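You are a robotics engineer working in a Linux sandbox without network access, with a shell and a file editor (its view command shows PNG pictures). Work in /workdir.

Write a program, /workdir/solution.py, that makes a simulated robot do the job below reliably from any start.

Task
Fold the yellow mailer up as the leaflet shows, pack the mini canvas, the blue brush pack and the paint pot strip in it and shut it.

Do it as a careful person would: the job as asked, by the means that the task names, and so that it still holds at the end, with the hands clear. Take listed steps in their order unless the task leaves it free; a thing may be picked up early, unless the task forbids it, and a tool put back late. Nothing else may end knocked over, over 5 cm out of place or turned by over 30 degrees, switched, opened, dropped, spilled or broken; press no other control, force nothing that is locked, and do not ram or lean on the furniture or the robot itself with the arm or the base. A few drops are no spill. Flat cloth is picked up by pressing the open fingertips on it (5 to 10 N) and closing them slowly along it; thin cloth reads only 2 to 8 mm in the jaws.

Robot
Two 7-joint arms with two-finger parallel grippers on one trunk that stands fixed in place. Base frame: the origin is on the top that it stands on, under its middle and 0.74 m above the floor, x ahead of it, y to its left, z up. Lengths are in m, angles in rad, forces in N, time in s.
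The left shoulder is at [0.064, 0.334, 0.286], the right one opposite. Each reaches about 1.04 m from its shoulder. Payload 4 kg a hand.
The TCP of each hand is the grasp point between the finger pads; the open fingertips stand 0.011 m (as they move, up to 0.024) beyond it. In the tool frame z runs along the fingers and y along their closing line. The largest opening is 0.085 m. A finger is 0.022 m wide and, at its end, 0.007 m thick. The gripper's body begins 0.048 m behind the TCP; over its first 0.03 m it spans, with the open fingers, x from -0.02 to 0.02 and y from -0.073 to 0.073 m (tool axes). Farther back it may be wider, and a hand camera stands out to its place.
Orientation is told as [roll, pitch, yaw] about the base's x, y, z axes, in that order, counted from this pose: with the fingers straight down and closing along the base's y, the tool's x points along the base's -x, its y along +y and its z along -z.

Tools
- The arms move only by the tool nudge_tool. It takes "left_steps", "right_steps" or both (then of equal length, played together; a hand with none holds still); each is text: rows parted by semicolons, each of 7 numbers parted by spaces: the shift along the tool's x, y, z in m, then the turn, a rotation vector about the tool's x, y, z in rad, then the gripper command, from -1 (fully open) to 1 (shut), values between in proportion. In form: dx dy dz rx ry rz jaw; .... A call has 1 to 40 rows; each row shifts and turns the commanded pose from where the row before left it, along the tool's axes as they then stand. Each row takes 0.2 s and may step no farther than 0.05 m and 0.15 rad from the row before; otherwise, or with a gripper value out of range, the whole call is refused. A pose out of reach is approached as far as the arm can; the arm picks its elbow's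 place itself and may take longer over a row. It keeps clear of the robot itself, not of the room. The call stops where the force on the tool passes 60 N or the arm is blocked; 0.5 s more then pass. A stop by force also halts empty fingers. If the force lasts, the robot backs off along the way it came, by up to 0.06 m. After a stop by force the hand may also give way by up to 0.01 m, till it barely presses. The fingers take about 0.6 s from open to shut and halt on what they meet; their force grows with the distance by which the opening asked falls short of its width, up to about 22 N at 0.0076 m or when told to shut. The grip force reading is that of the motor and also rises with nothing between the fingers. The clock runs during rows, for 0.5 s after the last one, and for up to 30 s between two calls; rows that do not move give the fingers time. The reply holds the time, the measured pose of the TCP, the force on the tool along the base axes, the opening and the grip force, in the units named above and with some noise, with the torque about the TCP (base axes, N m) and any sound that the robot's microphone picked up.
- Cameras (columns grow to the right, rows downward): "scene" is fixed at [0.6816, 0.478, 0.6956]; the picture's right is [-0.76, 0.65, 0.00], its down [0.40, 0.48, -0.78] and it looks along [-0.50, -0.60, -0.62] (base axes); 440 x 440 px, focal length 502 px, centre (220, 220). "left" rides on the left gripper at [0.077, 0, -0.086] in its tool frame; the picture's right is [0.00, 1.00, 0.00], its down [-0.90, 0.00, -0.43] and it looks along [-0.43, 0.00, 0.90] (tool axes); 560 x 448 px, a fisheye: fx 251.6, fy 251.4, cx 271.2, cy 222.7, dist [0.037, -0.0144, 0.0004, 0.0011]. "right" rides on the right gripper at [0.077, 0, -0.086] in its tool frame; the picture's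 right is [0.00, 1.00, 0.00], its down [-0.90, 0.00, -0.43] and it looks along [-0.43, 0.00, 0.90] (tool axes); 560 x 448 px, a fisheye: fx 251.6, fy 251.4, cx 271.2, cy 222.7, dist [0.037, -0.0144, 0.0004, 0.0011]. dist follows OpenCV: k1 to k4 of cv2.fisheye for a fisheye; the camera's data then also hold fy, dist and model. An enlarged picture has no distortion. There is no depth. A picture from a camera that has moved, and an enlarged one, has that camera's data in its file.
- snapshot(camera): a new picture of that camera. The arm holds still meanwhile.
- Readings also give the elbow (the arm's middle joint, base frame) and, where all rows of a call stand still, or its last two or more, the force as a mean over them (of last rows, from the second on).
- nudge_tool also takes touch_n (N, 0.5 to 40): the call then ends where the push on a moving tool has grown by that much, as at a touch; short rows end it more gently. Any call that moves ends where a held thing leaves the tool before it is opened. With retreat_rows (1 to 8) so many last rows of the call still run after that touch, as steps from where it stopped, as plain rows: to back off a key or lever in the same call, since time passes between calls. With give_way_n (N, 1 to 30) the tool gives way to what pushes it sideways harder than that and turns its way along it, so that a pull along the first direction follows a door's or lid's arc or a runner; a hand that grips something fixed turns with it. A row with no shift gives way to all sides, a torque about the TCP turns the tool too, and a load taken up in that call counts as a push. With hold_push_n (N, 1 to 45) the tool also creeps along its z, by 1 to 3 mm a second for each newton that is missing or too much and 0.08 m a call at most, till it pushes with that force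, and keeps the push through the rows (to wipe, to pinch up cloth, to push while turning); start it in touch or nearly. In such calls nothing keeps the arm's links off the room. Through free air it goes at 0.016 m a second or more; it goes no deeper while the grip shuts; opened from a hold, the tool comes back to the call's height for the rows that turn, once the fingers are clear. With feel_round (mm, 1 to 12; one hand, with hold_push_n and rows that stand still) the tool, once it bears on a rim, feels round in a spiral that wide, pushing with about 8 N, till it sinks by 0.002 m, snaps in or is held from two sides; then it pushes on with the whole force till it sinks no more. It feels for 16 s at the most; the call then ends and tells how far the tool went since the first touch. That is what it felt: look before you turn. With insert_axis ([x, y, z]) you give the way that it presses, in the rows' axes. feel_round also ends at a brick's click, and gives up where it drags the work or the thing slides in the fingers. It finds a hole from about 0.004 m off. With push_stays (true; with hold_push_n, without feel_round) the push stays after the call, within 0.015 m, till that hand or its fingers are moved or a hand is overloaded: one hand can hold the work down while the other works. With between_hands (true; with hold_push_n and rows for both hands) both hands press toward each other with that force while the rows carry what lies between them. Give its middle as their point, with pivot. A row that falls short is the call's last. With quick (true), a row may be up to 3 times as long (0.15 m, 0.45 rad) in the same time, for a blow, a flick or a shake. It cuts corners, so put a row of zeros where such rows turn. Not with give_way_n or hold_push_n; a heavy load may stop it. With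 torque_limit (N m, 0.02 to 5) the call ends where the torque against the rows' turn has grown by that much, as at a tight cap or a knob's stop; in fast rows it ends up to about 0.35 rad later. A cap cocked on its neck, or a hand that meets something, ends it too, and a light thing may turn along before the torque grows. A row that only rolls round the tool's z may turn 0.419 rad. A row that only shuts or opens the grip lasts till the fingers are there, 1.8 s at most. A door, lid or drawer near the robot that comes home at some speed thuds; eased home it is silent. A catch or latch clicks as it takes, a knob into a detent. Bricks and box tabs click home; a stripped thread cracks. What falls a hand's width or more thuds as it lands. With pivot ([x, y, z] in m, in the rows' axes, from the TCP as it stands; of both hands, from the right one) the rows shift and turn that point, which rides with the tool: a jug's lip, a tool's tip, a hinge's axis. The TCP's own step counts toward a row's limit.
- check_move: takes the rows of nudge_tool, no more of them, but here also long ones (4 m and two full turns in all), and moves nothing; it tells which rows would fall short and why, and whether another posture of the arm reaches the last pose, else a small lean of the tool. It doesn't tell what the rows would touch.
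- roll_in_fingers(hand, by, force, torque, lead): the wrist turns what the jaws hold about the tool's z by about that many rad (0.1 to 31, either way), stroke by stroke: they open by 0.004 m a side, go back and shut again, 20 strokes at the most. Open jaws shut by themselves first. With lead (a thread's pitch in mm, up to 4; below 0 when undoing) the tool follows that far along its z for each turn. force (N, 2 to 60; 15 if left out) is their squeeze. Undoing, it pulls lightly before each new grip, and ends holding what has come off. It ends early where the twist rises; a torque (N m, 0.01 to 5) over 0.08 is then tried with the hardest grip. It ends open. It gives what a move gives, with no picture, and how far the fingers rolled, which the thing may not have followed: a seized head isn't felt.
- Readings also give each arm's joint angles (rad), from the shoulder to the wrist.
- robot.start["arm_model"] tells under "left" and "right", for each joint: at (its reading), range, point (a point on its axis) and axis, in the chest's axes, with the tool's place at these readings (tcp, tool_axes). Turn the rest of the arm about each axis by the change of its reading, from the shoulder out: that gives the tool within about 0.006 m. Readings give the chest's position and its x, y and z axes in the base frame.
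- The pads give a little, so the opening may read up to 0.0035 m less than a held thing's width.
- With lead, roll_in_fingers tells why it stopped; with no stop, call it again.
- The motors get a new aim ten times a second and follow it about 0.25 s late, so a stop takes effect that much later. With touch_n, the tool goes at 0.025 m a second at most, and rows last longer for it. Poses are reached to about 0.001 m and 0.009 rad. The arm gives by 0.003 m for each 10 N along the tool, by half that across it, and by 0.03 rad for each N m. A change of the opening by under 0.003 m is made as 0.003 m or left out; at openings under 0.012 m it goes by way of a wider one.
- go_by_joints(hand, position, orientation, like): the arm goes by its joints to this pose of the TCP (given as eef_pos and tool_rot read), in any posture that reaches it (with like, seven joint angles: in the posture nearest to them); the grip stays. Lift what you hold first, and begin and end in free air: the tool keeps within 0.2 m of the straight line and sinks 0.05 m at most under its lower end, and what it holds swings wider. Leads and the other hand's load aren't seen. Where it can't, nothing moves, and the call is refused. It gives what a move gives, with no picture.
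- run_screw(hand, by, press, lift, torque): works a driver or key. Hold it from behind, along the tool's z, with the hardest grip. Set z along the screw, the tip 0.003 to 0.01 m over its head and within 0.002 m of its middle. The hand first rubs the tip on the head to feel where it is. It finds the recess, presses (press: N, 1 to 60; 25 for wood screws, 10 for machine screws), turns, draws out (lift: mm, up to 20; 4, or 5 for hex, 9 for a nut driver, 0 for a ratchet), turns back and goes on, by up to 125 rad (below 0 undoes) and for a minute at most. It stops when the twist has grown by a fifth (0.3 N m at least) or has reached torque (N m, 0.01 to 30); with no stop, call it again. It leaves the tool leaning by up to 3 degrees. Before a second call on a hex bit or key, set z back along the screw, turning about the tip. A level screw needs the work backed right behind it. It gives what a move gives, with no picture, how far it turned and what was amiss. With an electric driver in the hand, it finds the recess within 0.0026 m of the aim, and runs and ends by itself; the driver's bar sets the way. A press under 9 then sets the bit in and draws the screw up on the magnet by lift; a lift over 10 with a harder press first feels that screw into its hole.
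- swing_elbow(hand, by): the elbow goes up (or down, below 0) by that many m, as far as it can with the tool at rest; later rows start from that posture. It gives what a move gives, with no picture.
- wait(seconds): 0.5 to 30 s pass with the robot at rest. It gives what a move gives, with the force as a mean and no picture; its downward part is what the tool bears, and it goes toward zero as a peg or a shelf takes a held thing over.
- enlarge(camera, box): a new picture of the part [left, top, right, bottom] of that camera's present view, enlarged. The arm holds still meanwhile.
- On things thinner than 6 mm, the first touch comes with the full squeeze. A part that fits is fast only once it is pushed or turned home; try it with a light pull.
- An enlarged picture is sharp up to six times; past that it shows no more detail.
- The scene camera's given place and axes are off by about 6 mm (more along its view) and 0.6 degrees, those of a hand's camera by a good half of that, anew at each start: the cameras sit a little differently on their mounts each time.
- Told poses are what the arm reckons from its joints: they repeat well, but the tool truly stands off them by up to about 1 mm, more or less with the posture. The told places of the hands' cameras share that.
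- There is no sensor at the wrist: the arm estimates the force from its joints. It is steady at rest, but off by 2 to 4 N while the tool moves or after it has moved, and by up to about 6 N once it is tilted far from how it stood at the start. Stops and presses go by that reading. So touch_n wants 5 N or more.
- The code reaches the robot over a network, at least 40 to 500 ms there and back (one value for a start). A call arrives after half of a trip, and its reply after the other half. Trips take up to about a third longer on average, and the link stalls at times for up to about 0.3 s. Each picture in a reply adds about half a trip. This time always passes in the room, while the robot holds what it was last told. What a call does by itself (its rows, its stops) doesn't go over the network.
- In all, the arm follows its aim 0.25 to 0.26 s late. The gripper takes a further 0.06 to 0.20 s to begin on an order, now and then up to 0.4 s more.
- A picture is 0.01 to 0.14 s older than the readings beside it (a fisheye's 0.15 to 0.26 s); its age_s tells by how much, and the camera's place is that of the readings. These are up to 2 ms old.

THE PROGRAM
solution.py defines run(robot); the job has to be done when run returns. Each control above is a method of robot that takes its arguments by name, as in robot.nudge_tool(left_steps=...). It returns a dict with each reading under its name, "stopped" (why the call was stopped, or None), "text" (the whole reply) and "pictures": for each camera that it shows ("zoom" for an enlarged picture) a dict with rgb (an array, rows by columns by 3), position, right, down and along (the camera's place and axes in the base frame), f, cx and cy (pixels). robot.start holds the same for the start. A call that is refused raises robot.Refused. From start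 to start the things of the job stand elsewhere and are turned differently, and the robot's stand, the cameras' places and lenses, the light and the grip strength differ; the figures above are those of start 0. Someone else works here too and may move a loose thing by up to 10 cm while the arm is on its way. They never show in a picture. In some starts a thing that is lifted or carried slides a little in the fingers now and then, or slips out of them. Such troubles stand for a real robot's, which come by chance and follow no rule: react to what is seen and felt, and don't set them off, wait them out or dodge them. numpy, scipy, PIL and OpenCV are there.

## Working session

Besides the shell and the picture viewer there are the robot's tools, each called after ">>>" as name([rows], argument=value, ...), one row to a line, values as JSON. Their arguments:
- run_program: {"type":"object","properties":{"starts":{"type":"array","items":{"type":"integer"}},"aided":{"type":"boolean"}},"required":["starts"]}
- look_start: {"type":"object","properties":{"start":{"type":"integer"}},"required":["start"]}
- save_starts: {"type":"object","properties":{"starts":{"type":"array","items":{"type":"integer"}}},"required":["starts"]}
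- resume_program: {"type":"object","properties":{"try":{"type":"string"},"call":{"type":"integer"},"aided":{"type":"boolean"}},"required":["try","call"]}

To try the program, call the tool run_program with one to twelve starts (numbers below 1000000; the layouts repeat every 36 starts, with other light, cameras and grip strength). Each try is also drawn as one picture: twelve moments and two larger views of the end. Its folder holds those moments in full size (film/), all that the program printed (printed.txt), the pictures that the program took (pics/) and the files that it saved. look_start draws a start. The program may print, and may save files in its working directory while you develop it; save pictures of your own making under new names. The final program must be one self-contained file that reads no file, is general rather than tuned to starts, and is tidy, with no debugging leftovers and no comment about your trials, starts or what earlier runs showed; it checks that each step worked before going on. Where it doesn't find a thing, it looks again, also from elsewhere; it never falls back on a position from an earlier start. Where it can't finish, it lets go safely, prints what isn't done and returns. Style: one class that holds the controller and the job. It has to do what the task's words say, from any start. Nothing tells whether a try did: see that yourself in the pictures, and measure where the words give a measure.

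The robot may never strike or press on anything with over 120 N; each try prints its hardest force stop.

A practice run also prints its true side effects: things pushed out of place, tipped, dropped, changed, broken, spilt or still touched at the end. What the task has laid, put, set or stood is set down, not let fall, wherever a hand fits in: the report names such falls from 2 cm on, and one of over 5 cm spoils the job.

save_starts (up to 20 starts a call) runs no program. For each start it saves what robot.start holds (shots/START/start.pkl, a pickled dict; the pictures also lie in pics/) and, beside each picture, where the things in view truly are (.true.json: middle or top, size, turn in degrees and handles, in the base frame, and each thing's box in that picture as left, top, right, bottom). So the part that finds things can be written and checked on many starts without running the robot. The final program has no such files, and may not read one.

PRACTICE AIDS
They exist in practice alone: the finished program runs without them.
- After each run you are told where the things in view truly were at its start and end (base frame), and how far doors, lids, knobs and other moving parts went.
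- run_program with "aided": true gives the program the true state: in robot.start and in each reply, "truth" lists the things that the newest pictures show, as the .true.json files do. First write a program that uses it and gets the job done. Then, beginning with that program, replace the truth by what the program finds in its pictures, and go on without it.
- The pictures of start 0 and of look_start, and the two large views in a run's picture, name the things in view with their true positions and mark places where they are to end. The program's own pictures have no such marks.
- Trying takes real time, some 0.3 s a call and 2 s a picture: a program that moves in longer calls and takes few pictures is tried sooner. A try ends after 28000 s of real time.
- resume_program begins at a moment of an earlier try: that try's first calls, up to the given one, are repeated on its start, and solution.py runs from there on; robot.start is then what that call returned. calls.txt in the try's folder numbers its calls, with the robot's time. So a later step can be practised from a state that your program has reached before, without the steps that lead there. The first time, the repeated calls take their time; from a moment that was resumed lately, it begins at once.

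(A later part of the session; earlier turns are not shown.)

```bash
cd /workdir; ls; ls dev dev/states; wc -l dev/job.py; sed -n 1,330p dev/job.py
```

```text
dev
pics
runs
shots
solution.py
start0
dev:
__pycache__
f.sh
harness.py
job.py
job_v1.py
kin.py
l.sh
layouts.py
lib0.py
lib1.py
log.sh
map.py
mont.py
pre.py
s.sh
see.py
state.py
states
vis.py
z.sh

dev/states:
037_start14_47.pkl
037_start7_233.pkl
037_start7_266.pkl
037_start7_274.pkl
1056 dev/job.py
"""Folds the yellow mailer, packs the three art things in it and shuts it.

The mailer's frame has its origin under the middle of the floor, y toward the lid and x along the front wall.
A pose is (TCP position, tool axes, opening); a place on the table is (x, y, yaw).
"""
import itertools
import re

import cv2
import numpy as np
from scipy.optimize import least_squares
from scipy.spatial import cKDTree
from scipy.spatial.transform import Rotation

DEG = np.pi / 180
EX, EY, EZ = np.eye(3)
OPEN = 0.085
WRIST = 0.31
FINGER = 0.011
HALF = 0.0015
LOW = 0.07
HIGH = 0.32
GIVE = 0.0005
CELL = 0.005
HAND = {1: 'left', -1: 'right'}
SIDE = {'left': 1, 'right': -1}
SHOULDER = {'left': np.array([0.064, 0.334, 0.286]), 'right': np.array([0.064, -0.334, 0.286])}
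PILLARS = np.array([[0, 0], [0.062, 0.334], [0.062, -0.334]])
LID_CREASE = np.array([0, 0.0653, 0.0764])
ITEMS = {'mini canvas': (0.080, 0.054, 0.016),
         'blue brush pack': (0.140, 0.034, 0.016),
         'paint pot strip': (0.143, 0.027, 0.018)}
# Balls that fill the hand: x and y from the fingertips' middle, height over them, radius.
HULL = np.array([(0, 0.05, 0.055, 0.024), (0, -0.05, 0.055, 0.024), (0, 0.05, 0.09, 0.026), (0, -0.05, 0.09, 0.026),
                 (0.077, 0, 0.105, 0.032), (0.07, 0, 0.16, 0.04), (-0.035, 0, 0.12, 0.032), (0, 0, 0.15, 0.048),
                 (0, 0, 0.22, 0.048), (0, 0, 0.29, 0.052)])


# ---- geometry ----

def turn(vector):
    return Rotation.from_rotvec(vector).as_matrix()


def wrap(angle):
    return (angle + np.pi) % (2 * np.pi) - np.pi


def first(row):
    return row[0]


def unit(vector):
    return np.asarray(vector, float) / np.linalg.norm(vector)


def tilted(a, b, degrees):
    """The direction a, swung by so many degrees toward b."""
    return np.asarray(a) * np.cos(degrees * DEG) + np.asarray(b) * np.sin(degrees * DEG)


def tool_axes(along, camera):
    z = unit(along)
    x = unit(camera - z * (z @ camera))
    return np.column_stack([x, np.cross(z, x), z])


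def tip_reach(width):
    """How far the fingertips stand beyond the TCP at this opening."""
    return np.sqrt(0.0575 ** 2 - (width / 2 - 0.0057) ** 2) - 0.033


def placed(place, points):
    """Points of a thing's own frame in the base frame."""
    return np.asarray(points) @ turn(EZ * place[2]).T + [place[0], place[1], 0]


def moved(pose, old, new):
    """The pose carried along with a thing that goes from one place to another."""
    return placed([*new[:2], new[2] - old[2]], pose[0] - [*old[:2], 0]), turn(EZ * (new[2] - old[2])) @ pose[1], pose[2]


def raised(pose, height):
    return (np.array([*pose[0][:2], max(height, pose[0][2])]), *pose[1:])


def grid(centre, half, step):
    x, y = (np.arange(-(h // step), h // step + 1) * step for h in np.broadcast_to(half, 2))
    return np.stack(np.meshgrid(centre[0] + x, centre[1] + y, indexing='ij'), -1)


def lifted(cells, height):
    return np.concatenate([cells, np.full((*cells.shape[:-1], 1), height)], -1)


def blank():
    """The mailer's panels, each with its parent, a point of its crease, the crease's axis and points of its rim."""
    def whole(half):
        return half + [(-x, y) for x, y in half[::-1]]

    ear = [(99.8, 67), (159.4, 67), (159.4, 120.5), (133, 134.5), (99.8, 137)]
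    inner = [(185.1, -61.5), (258, -58), (260, -34), (258, -15), (258, 15), (260, 34), (258, 58), (185.1, 61.5)]
    wing = [(92, 143), (112, 147), (130, 159), (144.5, 175), (158, 195), (158, 234), (92, 257)]
    panels = {
        'floor': (None, (0, 0), (0, 0), whole([(103.4, -64), (103.4, 64)])),
        'front': ('floor', (0, -64), (0, -1), whole([(0, -127.5), (8, -130.5), (11, -138.5), (99.8, -138.5), (99.8, -64)])),
        'back': ('floor', (0, 64), (0, 1), whole([(99.8, 64), (99.8, 138.9)])),
        'lid': ('back', (0, 138.9), (0, 1), whole([(92, 138.9), (92, 263.6)])),
        'tuck': ('lid', (0, 263.6), (0, 1), whole([(87.4, 263.6), (87.4, 312), (81.5, 326.5), (67, 332)]))}
    for side in HAND:
        for name, parent, crease, rim in (
                ('front ear', 'front', 99.8, [(x, -y) for x, y in ear]),
                ('back ear', 'back', 99.8, ear),
                ('outer', 'floor', 103.4, [(103.4, -65.5), (178.3, -65.5), (178.3, 65.5), (103.4, 65.5)]),
                ('top', ('outer', side), 178.3, [(178.3, -65.5), (185.1, -65.5), (185.1, 65.5), (178.3, 65.5)]),
                ('inner', ('top', side), 185.1, inner),
                ('wing', 'lid', 92, wing)):
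            panels[name, side] = (parent, (side * crease, 0), (side, 0), [(side * x, y) for x, y in rim])
    for name, (parent, crease, out, corners) in panels.items():
        corners = lifted(np.array(corners) / 1000, 0)
        rim = np.vstack([np.linspace(a, b, int(np.linalg.norm(b - a) / 0.007) + 2)
                         for a, b in zip(corners, np.roll(corners, -1, 0)) if np.any(a != b)])
        panels[name] = (parent, np.array([*crease, 0]) / 1000, np.cross([*out, 0], EZ), rim)
    return panels


PANELS = blank()


def rims(place, angles, eye=EZ):
    """The rim of each panel, on the face that is turned to the eye."""
    frames, result = {None: (turn(EZ * place[2]), np.array([*place[:2], HALF]))}, []
    folds = turn([panel[2] * angles[name] * DEG for name, panel in PANELS.items()])
    for fold, (name, (parent, crease, _, rim)) in zip(folds, PANELS.items()):
        axes, origin = frames[parent]
        axes, origin = frames[name] = axes @ fold, origin + axes @ (crease - fold @ crease)
        result.append(origin + (rim + EZ * np.copysign(HALF, (eye - origin) @ axes[:, 2])) @ axes.T)
    return result


def spots(place, angles, shares):
    """Points spread over the panels, at these shares of the way from their middles to their rims."""
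    return np.vstack([rim.mean(0) + share * (rim[::5] - rim.mean(0)) for rim in rims(place, angles) for share in shares])


# ---- pictures ----

def project(picture, points, mount):
    """Where these points show in the picture; mount is the camera's shift and turn from its told pose."""
    axes = np.column_stack([picture['right'], picture['down'], picture['along']])
    seen = ((points - picture['position']) @ axes - mount[:3]) @ turn(mount[3:])
    off = np.hypot(seen[..., 0], seen[..., 1]) + 1e-9
    angle = np.arctan2(off, seen[..., 2])
    if 'dist' in picture:
        radius = angle * np.polyval([*picture['dist'][::-1], 1], np.minimum(angle, 1.4) ** 2)
    else:
        radius = np.tan(np.minimum(angle, 1.4))
    focal = [picture['f'], picture.get('fy', picture['f'])]
    return seen[..., :2] * (radius / off)[..., None] * focal + [picture['cx'] - 0.5, picture['cy'] - 0.5]


def sample(image, pixels):
    return cv2.remap(image, pixels.astype(np.float32), None, cv2.INTER_LINEAR)


def hues(rgb):
    """Warmth, green tint and brightness, on a scale on which the light only adds a constant."""
    return np.log(rgb + 4) @ np.float32([[1, -0.6, 0], [0, 1.2, 0.8], [-1, -0.6, 0]])


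def classify(picture):
    """Adds to a picture how yellow each pixel is, and which pixels show card, the blue table or something pale."""
    rgb = cv2.GaussianBlur(np.asarray(picture['rgb'], np.float32), (0, 0), 0.8)
    warmth, tint, _ = hues(rgb).transpose(2, 0, 1)
    card = (warmth > 0.6) & (tint > 0.27)
    plain = (abs(tint) < 0.12) & (rgb[..., 2] > 56)
    table = plain & (abs(warmth + 0.2) < 0.35)
    table &= warmth < np.percentile(np.r_[warmth[table], 0], 25) + 0.22
    pale = plain & ~table & (abs(warmth - 0.2) < 0.45) & (rgb[..., 1] > np.median(np.r_[rgb[table][:, 1], 100]))
    return dict(picture, colour=rgb, tone=rgb @ np.float32([0.5, 0.5, -1]),
                card=np.float32(card), table=np.float32(table), pale=np.float32(pale))


def outlines(picture, place, angles, mount):
    parts = rims(place, angles, picture['position'])
    return np.split(project(picture, np.vstack(parts), mount), np.cumsum([len(part) for part in parts[:-1]]))


def filled(shape, polygons):
    mask = np.zeros(shape, np.uint8)
    for polygon in polygons:
        cv2.fillPoly(mask, [np.int32(np.round(polygon * 8))], 1, shift=3)
    return mask


def card_edges(picture, polygons, reach):
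    """Seeks card against table across the expected silhouette: at which rim points, their normals, and the edge."""
    points = np.vstack(polygons)
    before, after = (np.vstack([np.roll(polygon, k, 0) for polygon in polygons]) - points for k in (1, -1))
    normals = (before - after)[:, ::-1] * [1, -1]
    normals /= np.linalg.norm(normals, axis=1, keepdims=True) + 1e-9
    across = points[:, None] + normals[:, None] * np.array([-6, -2.5, 2.5, 6])[:, None]
    covered = sample(filled(picture['tone'].shape, polygons), across).astype(int)
    outer = (abs(covered @ [1, 1, -1, -1]) == 2) & (np.sum(before * after, 1) < -1)
    normals *= (covered[:, 1] - covered[:, 2])[:, None]
    steps = np.arange(-reach - 3, reach + 4)
    lines = points[:, None] + normals[:, None] * steps[:, None]
    card, table = sample(picture['card'], lines), sample(cv2.dilate(picture['table'], np.ones((5, 5))), lines)
    drop = -np.gradient(sample(picture['tone'], lines), axis=1)
    fits = (card[:, :-6] > 0.9) & (card[:, 6:] < 0.1) & (table[:, 6:] > 0.9)
    fits &= drop[:, 3:-3] >= np.maximum(drop[:, 2:-4], drop[:, 4:-2])
    score = fits * drop[:, 3:-3] / (1 + abs(steps[3:-3]) / reach)
    found = np.flatnonzero(outer & (score.max(1) > 4))
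    best = score[found].argmax(1) + 3
    a, b, c = (drop[found, best + k] for k in (-1, 0, 1))
    offset = steps[best] + (c - a) / (2 * (2 * b - a - c) + 1e-6)
    return found, normals[found], points[found] + normals[found] * offset[:, None]


def pattern(name, x, y, ground):
    """The colours of an item's top and its surroundings at these places of its own frame (mm)."""
    rgb = np.zeros((*x.shape, 3), np.float32) + np.float32(ground)
    length, width, _ = np.array(ITEMS[name]) * 500
    top = (abs(x) < length) & (abs(y) < width)
    if name == 'mini canvas':
        rgb[top] = 235, 230, 215
        rgb[np.hypot(abs(x) - 14, (y + 4) / 1.3) < 9] = 235, 205, 105
        rgb[np.hypot(np.minimum(abs(x - 2), abs(abs(x + 1) - 27)), (y - 12) / 1.6) < 4.5] = 115, 120, 85
    elif name == 'blue brush pack':
        rgb[top] = 50, 88, 145
        rgb[(abs(x + 36) < 27) & (abs(y) < 10) | (abs(x - 32) < 31) & (abs(y) < 5)] = 115, 128, 160
    else:
        for k, colour in enumerate(((230, 205, 80), (92, 122, 178), (105, 145, 82), (225, 152, 148), (228, 228, 215))):
            rgb[np.hypot(x - 29 * (k - 2), y) < width] = colour
    return rgb, (abs(x) < length + 9) & (abs(y) < width + 9)


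def match(name, view, cells, yaws, ground):
    """The best likeness of an item in a view from above, and its place."""
    def soft(rgb):
        return hues(cv2.GaussianBlur(rgb, (0, 0), 0.0025 / step))

    step, best = cells[1, 0, 0] - cells[0, 0, 0], (0, np.zeros(3))
    view, own = soft(view), grid((0, 0), ITEMS[name][0] / 2 + 0.012, step)
    for yaw in yaws:
        rgb, mask = pattern(name, *(own @ turn(EZ * yaw)[:2, :2] * 1000).transpose(2, 0, 1), ground)
        score = cv2.matchTemplate(view, soft(rgb), cv2.TM_CCOEFF_NORMED, mask=np.float32(mask))
        score[~(abs(score) <= 1)] = 0
        row, column = np.unravel_index(score.argmax(), score.shape)
        if score[row, column] > best[0]:
            best = score[row, column], np.r_[cells[row + len(own) // 2, column + len(own) // 2], yaw]
    return best


class Packer:
    def __init__(self, robot):
        self.robot = robot
        self.state = robot.start
        self.aim = {hand: self.pose(hand) for hand in SIDE}
        self.clicks = 0
        self.mounts = {camera: np.zeros(6) for camera in ('left', 'right', 'scene')}
        self.place = np.array([0.25, 0.0, 0.0])
        self.angles = dict.fromkeys(PANELS, 0.0)
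        self.slack = {}
        self.items = {}
        self.cells = grid((0.27, 0), (0.45, 0.95), CELL)
        self.free = self.tall = self.zone = np.zeros(self.cells.shape[:2], bool)
        self.edge = None

    # ---- arms ----

    def call(self, name, **arguments):
        reply = getattr(self.robot, name)(**arguments)
        if 'left_eef_pos' in reply:
            self.state = reply
        self.clicks += sum(line.count('click') for line in reply['text'].splitlines() if line.startswith('heard'))
        return reply

    def pose(self, hand):
        axes = Rotation.from_euler('xyz', self.state[hand + '_tool_rot']).as_matrix() @ np.diag([-1., 1, -1])
        return np.array(self.state[hand + '_eef_pos']), axes, min(self.state[hand + '_gripper_width'], OPEN)

    def resync(self, hand):
        self.aim[hand] = self.pose(hand)[:2] + self.aim[hand][2:]

    @staticmethod
    def divide(start, way, step):
        """The way in pieces that are short enough for one row each."""
        poses = [start]
        for q, to, width in way:
            p, axes, _ = poses[-1]
            spin = Rotation.from_matrix(axes.T @ to).as_rotvec()
            n = max(1, int(np.ceil(max(np.linalg.norm(q - p) / step, np.linalg.norm(spin) / 0.14))))
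            poses += [(p + (q - p) * k / n, axes @ turn(spin * k / n), width) for k in range(1, n + 1)]
        return poses[1:]

    @staticmethod
    def rows(poses):
        return ';'.join('%.6f %.6f %.6f %.6f %.6f %.6f %.3f' % (
            *(axes.T @ (q - p)), *Rotation.from_matrix(axes.T @ to).as_rotvec(), 1 - 2 * width / OPEN)
            for (p, axes, _), (q, to, width) in zip(poses, poses[1:]))

    def move(self, hand, way, step=0.045, **options):
        """Takes the hand through these poses, or with touch_n up to a touch; tells whether it touched."""
        way = self.divide(self.aim[hand], way, step)
        while way:
            part, way = way[:40], way[40:]
            reply = self.call('nudge_tool', **{hand + '_steps': self.rows([self.aim[hand]] + part)}, **options)
            self.aim[hand], stop = part[-1], reply['stopped']
            if not stop and 'out of reach' not in reply['text']:
                continue
            self.resync(hand)
            if not stop:
                if np.linalg.norm(self.aim[hand][0] - part[-1][0]) > 0.008:
                    raise RuntimeError('the %s hand fell short' % hand)
                way = self.divide(self.aim[hand], way, 0.045)
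            elif 'left the tool' in stop:
                row = re.search(r'row (\d+)', stop)
                way = self.divide(self.aim[hand], part[int(row.group(1)) - 1 if row else -1:] + way, 0.045)
            elif 'touch_n' in options:
                return True
            else:
                raise RuntimeError('the %s hand was %s' % (hand, stop))
        return False

    def shift(self, hand, by, **options):
        p, axes, width = self.aim[hand]
        return self.move(hand, [(p + by, axes, width)], **options)

    def grip(self, hand, width):
```

```bash
cd /workdir; sed -n 330,700p dev/job.py
```

```text
    def grip(self, hand, width):
        self.move(hand, [(*self.aim[hand][:2], width)])

    @staticmethod
    def polar(hand, pose):
        """The wrist's distance and bearing from the shoulder, the height, the hand's yaw from that bearing, its lean."""
        p, axes, _ = pose
        wrist = p - WRIST * axes[:, 2] - SHOULDER[hand]
        bearing = np.arctan2(wrist[1], wrist[0])
        lean = np.cross(-EZ, axes[:, 2])
        lean *= np.arccos(np.clip(-axes[2, 2], -1, 1)) / (np.linalg.norm(lean) + 1e-12)
        x = turn(-lean) @ axes[:, 0]
        return np.array([np.hypot(*wrist[:2]), bearing, p[2], wrap(np.arctan2(x[1], x[0]) - bearing), *lean[:2]])

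    def swing(self, hand, start, end, bulge=0.0):
        """A way that takes the wrist round its shoulder and never turns it through its stop."""
        a, b = self.polar(hand, start), self.polar(hand, end)
        wound = -SIDE[hand] * self.state[hand + '_joint angles'][6]
        a[3] = wound + wrap(a[3] - wound)
        n = int(max(abs(bulge) / 0.015, *np.abs(b - a) / [0.04, 0.08, 0.04, 0.12, 0.12, 0.12])) + 1
        way = []
        for share in np.linspace(0, 1, n + 1)[1:]:
            radius, bearing, height, yaw, *lean = a + share * (b - a)
            radius = np.clip(radius + bulge * np.sin(share * np.pi), min(radius, 0.28), max(radius, 0.66))
            axes = turn([*lean, 0]) @ tool_axes(-EZ, tilted(EX, EY, (yaw + bearing) / DEG))
            p = SHOULDER[hand] + radius * tilted(EX, EY, bearing / DEG) + WRIST * axes[:, 2]
            way.append((np.array([p[0], p[1], height]), axes, end[2]))
        return way

    def rise(self, hand, height):
        if self.pose(hand)[0][2] < height - 0.003:
            self.move(hand, [raised(self.aim[hand], height)])
        self.resync(hand)

    def descent(self, hand, pose, over):
        """The way across at the height `over` and down to the pose, slowly at the end."""
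        way = self.swing(hand, raised(self.aim[hand], over), raised(pose, over))
        if pose[0][2] < over:
            way += [raised(pose, min(pose[0][2] + gap, over)) for gap in (0.03, 0.02, 0.01, 0)]
        return way

    def travel(self, hand, pose, over):
        self.rise(hand, over)
        self.move(hand, self.descent(hand, pose, over))

    def reaches(self, hand, way):
        way = [self.aim[hand]] + way[::-(len(way) // 20 + 1)][::-1]
        return 'every row is in reach' in self.call('check_move', **{hand + '_steps': self.rows(way)})['text']

    def hover(self, hand, x, y, height=HIGH, yaw=0):
        """Brings the open hand upright over this point, its camera on the side given by yaw."""
        pose = np.array([x, y, height]), tool_axes(-EZ, tilted(EX, EY, yaw)), OPEN
        if np.linalg.norm(self.aim[hand][0] - pose[0]) + np.linalg.norm(self.aim[hand][1] - pose[1]) > 0.03:
            self.travel(hand, pose, height)

    def park(self, hand):
        self.hover(hand, 0.35, SIDE[hand] * 0.52)

    def withdraw(self, hand):
        """Takes the hand up and aside, to where its camera still sees the mailer."""
        self.hover(hand, 0.38, self.place[1] + SIDE[hand] * 0.3)

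    def press(self, hand, force):
        """Presses straight down and keeps pressing till the hand is moved again."""
        self.call('nudge_tool', **{hand + '_steps': self.rows([self.aim[hand]] * 9)},
                  hold_push_n=force, push_stays=True, insert_axis=list(-self.aim[hand][1][2]))
        p, axes, width = self.aim[hand]
        self.aim[hand] = np.r_[p[:2], self.pose(hand)[0][2] - force * GIVE], axes, width

    def at(self, tips, along, camera, width=0.0):
        """The pose with the middle of the fingertips at this point; all in the mailer's frame."""
        axes = turn(EZ * self.place[2]) @ tool_axes(along, np.asarray(camera, float))
        return placed(self.place, tips) - tip_reach(width) * axes[:, 2], axes, width

    def approach(self, hand, pose, over=0.20):
        """Goes above a pose on the mailer, looks again and comes down to it."""
        before = self.place
        self.travel(hand, raised(pose, over), over)
        self.locate()
        self.travel(hand, moved(pose, before, self.place), over)

    # ---- seeing the mailer ----

    def snapshot(self, camera):
        if camera != 'scene':
            return classify(dict(self.call('snapshot', camera=camera)['pictures'][camera], camera=camera))
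        whole = self.robot.start['pictures']['scene']
        pixels = project(whole, spots(self.place, self.angles, [1.8]), self.mounts[camera])
        corners = np.clip([pixels.min(0) - 10, pixels.max(0) + 10], 0, whole['rgb'].shape[1::-1])
        reply = self.call('enlarge', camera=camera, box=[int(value) for value in corners.flat])
        return classify(dict(reply['pictures']['zoom'], camera=camera))

    def shown(self, pictures, layer, points):
        return np.array([sample(picture[layer], project(picture, points, self.mounts[picture['camera']]))
                         for picture in pictures])

    def search(self, pictures, half, yaws):
        """Puts the model where it covers the most card and the least table."""
        for step in (0.03, 0.01):
            own, centres = spots(np.zeros(3), self.angles, [0.8]), grid(self.place, half, step).reshape(-1, 2)
            scores = []
            for yaw in self.place[2] + yaws:
                points = placed([0, 0, yaw], own) + lifted(centres, 0)[:, None]
                scores.append((self.shown(pictures, 'card', points) - self.shown(pictures, 'table', points)).sum((0, 2)))
            k, centre = np.unravel_index(np.argmax(scores), np.shape(scores))
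            self.place = np.r_[centres[centre], wrap(self.place[2] + yaws[k])]
            half, yaws = 0.035, np.arange(-9, 10, 3) * DEG

    def fit(self, pictures, cameras=()):
        """Moves the model, and these cameras, till its silhouette lies on the edges in the pictures."""
        scale = np.r_[0.03, 0.03, 0.15, list(self.slack.values()), np.tile([0.004] * 3 + [0.007] * 3, len(cameras))]

        def model(change):
            shift, folds, mounts = np.split(change * scale, [3, 3 + len(self.slack)])
            return (self.place + shift,
                    {**self.angles, **{name: self.angles[name] + by for name, by in zip(self.slack, folds)}},
                    {**self.mounts, **{name: self.mounts[name] + by for name, by in zip(cameras, mounts.reshape(-1, 6))}})

        def polygons(change):
            place, angles, mounts = model(change)
            return [outlines(picture, place, angles, mounts[picture['camera']]) for picture in pictures]

        def residuals(change):
            miss = np.concatenate([np.sum((np.vstack(shape)[found] - edge) * normals, 1)
                                   for shape, (found, normals, edge) in zip(polygons(change), edges)])
            return np.r_[miss / np.sqrt(1 + (4 * miss / reach) ** 2) / 2, change]

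        change = np.zeros(len(scale))
        for reach in (16, 8, 4):
            edges = [card_edges(picture, shape, reach) for picture, shape in zip(pictures, polygons(change))]
            change = least_squares(residuals, change, max_nfev=6, x_scale='jac').x
        self.place, self.angles, self.mounts = model(change)
        return sum(len(found) for found, _, _ in edges)

    def mismatch(self, pictures, angles):
        """How many pixels show card outside the model's silhouette or table inside it."""
        total = 0
        for picture in pictures:
            inside = filled(picture['tone'].shape, outlines(picture, self.place, angles, self.mounts[picture['camera']]))
            total += np.where(inside, picture['table'], picture['card']).sum()
        return total

    def locate(self):
        pictures = [self.snapshot(camera) for camera in self.mounts]
        points = spots(self.place, self.angles, [0.8])[None]
        if self.shown(pictures, 'table', points).sum() > 0.15 * self.shown(pictures, 'card', points).sum():
            self.search(pictures, 0.13, np.arange(-36, 37, 12) * DEG)
        if self.fit(pictures) < 25:
            raise RuntimeError('the mailer is not in sight')
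        return pictures

    def expect(self, angles, slack=5):
        self.angles = {**self.angles, **angles}
        self.slack.update(dict.fromkeys(angles, slack))

    def measure(self, name, expected):
        """The angle at which this panel is seen; the expected one where the pictures allow it."""
        self.expect({name: expected})
        pictures = self.locate()
        trials = np.r_[self.angles[name], np.arange(0, 121, 10)]
        costs = np.array([self.mismatch(pictures, {**self.angles, name: angle}) for angle in trials])
        if costs[0] > costs.min() + 300:
            self.expect({name: trials[costs.argmin()]})
            self.fit(pictures)
        return self.angles[name]

    # ---- seeing the table and the items ----

    def find(self, name, picture, centre, half, base=0.0):
        """The likeness and the place of an item that lies at this height, within `half` of the centre."""
        ground = (140, 105, 35) if base else (80, 92, 106)
        cells = grid(centre, np.add(half, 0.085), CELL)
        view = self.shown([picture], 'colour', lifted(cells, base + ITEMS[name][2]))[0]
        likeness, place = match(name, view, cells, np.arange(0, 360, 10) * DEG, ground)
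        if likeness < 0.4:
            return 0, place
        cells = grid(place, ITEMS[name][0] / 2 + 0.022, 0.0015)
        view = self.shown([picture], 'colour', lifted(cells, base + ITEMS[name][2]))[0]
        return match(name, view, cells, place[2] + np.arange(-9, 10, 1.5) * DEG, ground)

    def views(self, stations):
        pictures = []
        for side, hand in HAND.items():
            for x, y, yaw in stations:
                self.hover(hand, x, side * y, yaw=side * yaw)
                pictures.append(self.snapshot(hand))
            self.park(hand)
        return pictures

    def find_items(self, names, pictures):
        for name in names:
            likeness, place = max((self.find(name, picture, (0.22, picture['position'][1]), 0.33) for picture in pictures),
                                  key=first)
            if likeness > 0.7:
                self.items[name] = place

    def pixels(self, points):
        return ((points[:, :2] - self.cells[0, 0]) / CELL)[:, ::-1]

    def footprint(self, polygons, margin=0.0):
        mask = filled(self.free.shape, [self.pixels(polygon) for polygon in polygons])
        return cv2.distanceTransform(1 - mask, cv2.DIST_L2, 5) * CELL <= margin

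    @staticmethod
    def corners(name, place, margin=(0, 0)):
        half = np.array(ITEMS[name][:2]) / 2 + margin
        return placed(place, lifted(half * [[1, 1], [-1, 1], [-1, -1], [1, -1]], 0))

    def map_table(self, pictures):
        """Notes where the table is bare, where tall things stand on it and where it ends."""
        points = lifted(self.cells, 0)
        table, card, pale = (self.shown(pictures, layer, points).max(0) > 0.5 for layer in ('table', 'card', 'pale'))
        covered = self.footprint(rims(self.place, self.angles) + [self.corners(*item) for item in self.items.items()], 0.025)
        self.free = cv2.morphologyEx(np.uint8(table | covered), cv2.MORPH_CLOSE, np.ones((3, 3))) > 0
        middle = abs(self.cells[0, :, 1]) < 0.4
        ahead = (self.cells[:, 0, 0] > 0.3) & (table[:, middle].mean(1) < 0.2)
        self.edge = self.cells[np.argmax(ahead) if ahead.any() else -1, 0, 0] - CELL / 2
        self.free &= self.cells[..., 0] < self.edge
        self.tall = cv2.morphologyEx(np.uint8((card | pale) & ~self.free & ~table & ~covered), cv2.MORPH_OPEN, np.ones((9, 9))) > 0

    def survey(self):
        for hand in SIDE:
            self.rise(hand, HIGH)
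        for hand in SIDE:
            self.park(hand)
        pictures = self.views([(0.35, 0.52, 0), (0.36, 0.17, 0), (0.30, -0.04, -90), (0.27, -0.04, -160)])
        self.search(pictures[1::2], (0.2, 0.45), np.arange(0, 360, 12) * DEG)
        if self.fit(pictures + [self.snapshot('scene')], list(self.mounts)) < 300:
            raise RuntimeError('the flat mailer was not found')
        self.find_items(ITEMS, pictures[:2] + pictures[4:6])
        self.map_table(pictures)
        return pictures

    # ---- folding ----

    def hold_floor(self, hand, x, y, camera, width=OPEN, force=20):
        self.approach(hand, self.at([x, y, 0.008], -EZ, camera, width))
        self.press(hand, force)

    def crease(self, hand, name, action, least, expected=90):
        """Works a crease till it is seen to have taken."""
        for _ in range(3):
            try:
                action()
            except RuntimeError as trouble:
                print(trouble)
            self.rise(hand, 0.20)
            if self.measure(name, expected) >= least:
                return
        raise RuntimeError('the fold %s does not stay' % (name,))

    def flap_pose(self, hinge, out, length, angle, lean, sway=0, overlap=None, preload=None):
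        """The shut fingers against a flap that has risen by this angle from the table."""
        if overlap is None:
            overlap = np.interp(angle, [25, 70], [0.003, 0.012])
        if preload is None:
            preload = np.interp(angle, [10, 60], [0.004, 0])
        flap, along, face = tilted(out, EZ, angle), tilted(-EZ, -out, lean), tilted(-out, EZ, lean)
        edge = hinge + flap * length + HALF * tilted(-EZ, out, angle)
        tips = edge + overlap * (along if angle + lean < 90 else -flap) + (preload - FINGER) * face
        return self.at(tips + EZ * 0.007 * abs(np.sin(sway * DEG)), tilted(along, EY, sway), -face)

    def lift_edge(self, hand, hinge, out, length, start, sway=0):
        """Feels for the edge of a flap, pushes a fingertip against it and raises it by friction."""
        self.approach(hand, self.flap_pose(hinge, out, length, start, 0, sway, -0.008, -0.008))
        self.move(hand, [self.flap_pose(hinge, out, length, start, 0, sway, preload=-0.008),
                         self.flap_pose(hinge, out, length, start, 0, sway)], step=0.004)
        nominal = self.flap_pose(hinge, out, length, start, 0, sway, preload=0)
        hinge = hinge + out * np.clip((self.pose(hand)[0] - nominal[0]) @ turn(EZ * self.place[2]) @ out, -0.004, 0.002)
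        self.move(hand, [self.flap_pose(hinge, out, length, a, 0, sway) for a in (start, 10, 20, 30, 40) if a >= start], step=0.007)

    def overbend(self, hand, arc, seconds):
        self.move(hand, arc)
        self.call('wait', seconds=seconds)
        self.move(hand, arc[-2::-1][:7])

    def fold_front_wall(self):
        hinge, length, start = np.array([-0.022, -0.064, HALF]), 0.0745, self.angles['front']
        self.lift_edge('right', hinge, -EY, length, start)
        self.overbend('right', [self.flap_pose(hinge, -EY, length, a, np.interp(a, [50, 90, 140], [0, 12, 35]))
                                for a in (*range(50, 141, 10), 153) if a > start], 8)
        self.expect({('front ear', side): -12 for side in HAND})

    def fold_front_ear(self, side):
        """Takes the ear between the jaws from above and turns it about its crease."""
        hand, start = HAND[side], self.angles['front ear', side]

        def on_ear(angle, width):
            lean = 90 - self.angles['front']
            up, ear = tilted(EZ, -EY, lean), tilted(side * EX, tilted(EY, EZ, lean), angle)
            return self.at([side * 0.0998, -0.064, HALF] + 0.046 * up + 0.044 * ear, -up, -ear, width)

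        self.approach(hand, on_ear(start, 0.03))
        self.move(hand, [on_ear(start, 0.0045)] * 3)
        self.overbend(hand, [on_ear(a, 0.0045) for a in (*range(10, 151, 10), 158) if a > start], 5)
        self.move(hand, [on_ear(90, 0.025)] * 2)

    def fold_back_ear(self, side, hand, sway):
        hinge, length, start = np.array([side * 0.0998, 0.095, HALF]), 0.0591, self.angles['back ear', side]
        self.lift_edge(hand, hinge, side * EX, length, start, sway)
        self.overbend(hand, [self.flap_pose(hinge, side * EX, length, a, np.interp(a, [50, 110], [0, 30]), sway)
                             for a in range(50, 161, 10) if a > start], 1)
        self.move(hand, [self.flap_pose(hinge, side * EX, length, 75, 10, sway)])

    def bend_side(self, side):
        """Lifts the side's free edge, gets under it and bends the outer wall up."""
        hand, out = HAND[side], side * EX
        self.lift_edge(hand, np.array([side * 0.182, 0, HALF]), out, 0.076, 0)
        base = np.array([side * 0.1034, 0, HALF])
        arc = [self.flap_pose(base, out, 0.072, a, 45, overlap=0.012, preload=0) for a in (45, 55, 65, 75, 85, 91)]
        self.move(hand, [self.at([side * 0.228, 0, 0.045], tilted(-EZ, -out, 25), out),
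                         self.at([side * 0.20, 0, 0.042], tilted(-EZ, -out, 40), out)] + arc, step=0.02)
        self.call('wait', seconds=2)
        self.move(hand, arc[-2::-1] + [self.at([side * 0.22, 0, 0.06], tilted(-EZ, -out, 30), out)])
        self.expect({('top', side): 10, ('inner', side): 10}, 10)

    def raise_back_wall(self):
        """Pulls the wall up by the corner of its ear, which turns in the pinch, and keeps hold of it."""
        def on_ear(angle, width=0.0):
            along = tilted(-EZ, EY, angle / 6)
            corner = [0.0998, 0.064, HALF] + turn(EX * angle * DEG) @ [0, 0.052, 0.052]
            return self.at(corner + 0.006 * along, along, -EY, width)

        self.approach('left', on_ear(0, 0.04))
        self.move('left', [on_ear(0)] * 4)
        self.expect({'lid': 0, 'tuck': 0, ('wing', 1): 0, ('wing', -1): 0}, 2)
        for start, end in ((0, 72), (72, 93), (85, 95)):
            self.move('left', [on_ear(a) for a in np.linspace(start, end, (end - start) // 2)[1:]])
            if self.measure('back', min(end, 89)) > 82:
                return
        raise RuntimeError('the back wall did not come up')

    def roll_side(self, side):
        """One finger raises the outer wall, the other rolls the inner wall over the ears and down."""
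        hand, out = HAND[side], side * EX

        def jaws(x, z, lean, width):
            return self.at(x * out + z * EZ + width / 2 * tilted(-out, EZ, lean), tilted(-EZ, -out, lean), -EY, width)

        self.approach(hand, jaws(0.275, 0.062, 45, 0.055), 0.24)
        self.move(hand, [jaws(0.15, 0.058, 45, 0.055), jaws(0.108, 0.056, 45, 0.055), jaws(0.108, 0.052, 30, 0.055),
                         jaws(0.107, 0.046, 15, 0.05), jaws(0.106, 0.036, 0, 0.045), jaws(0.106, 0.022, 0, 0.045)], step=0.008)
        self.move(hand, [jaws(0.105, z, 0, w) for z, w in zip(np.linspace(0.022, 0.027, 6), (0.038, 0.031, 0.024, 0.017, 0.01, 0))])
        for width in (0, 0.016):
            self.grip(hand, width)

    def lock_side(self, side):
        """Rolls a side up, then squeezes it while the palm presses its tabs into their slots; the hand stays there."""
        hand, before = HAND[side], self.clicks
        self.roll_side(side)
        self.move(hand, [self.at([side * 0.1, 0, 0.01], -EZ, -EY, 0.016)], step=0.008)
        for force in (18, 25, 30):
            self.press(hand, force)
            if self.clicks >= before + 2:
                self.expect({('outer', side): 90, ('top', side): 92, ('inner', side): 88,
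                             ('front ear', side): 90, ('back ear', side): 90}, 0.5)
                return self.press(hand, 28)
            p, axes, _ = self.aim[hand]
            self.move(hand, [(p, axes, 0)] * 4 + [(p, axes, 0.016)] * 5, hold_push_n=force)
        raise RuntimeError('the tabs of a side wall did not click home')

    def slide(self, hand, tips, camera, goal, via=()):
        """Slides the mailer to the goal by a pinch on a panel that stands upright."""
        for _ in range(4):
            if np.linalg.norm((self.place - goal) * [1, 1, 0.15]) < 0.012:
                return
            self.approach(hand, self.at(tips, -EZ, camera, 0.04))
            self.move(hand, [self.at(tips, -EZ, camera)] * 4)
            if self.pose(hand)[2] > 0.0015:
                start, pose = self.place, self.aim[hand]
                places = np.vstack([*via, np.linspace(via[-1] if len(via) else start, goal, 6)[1:]])
```

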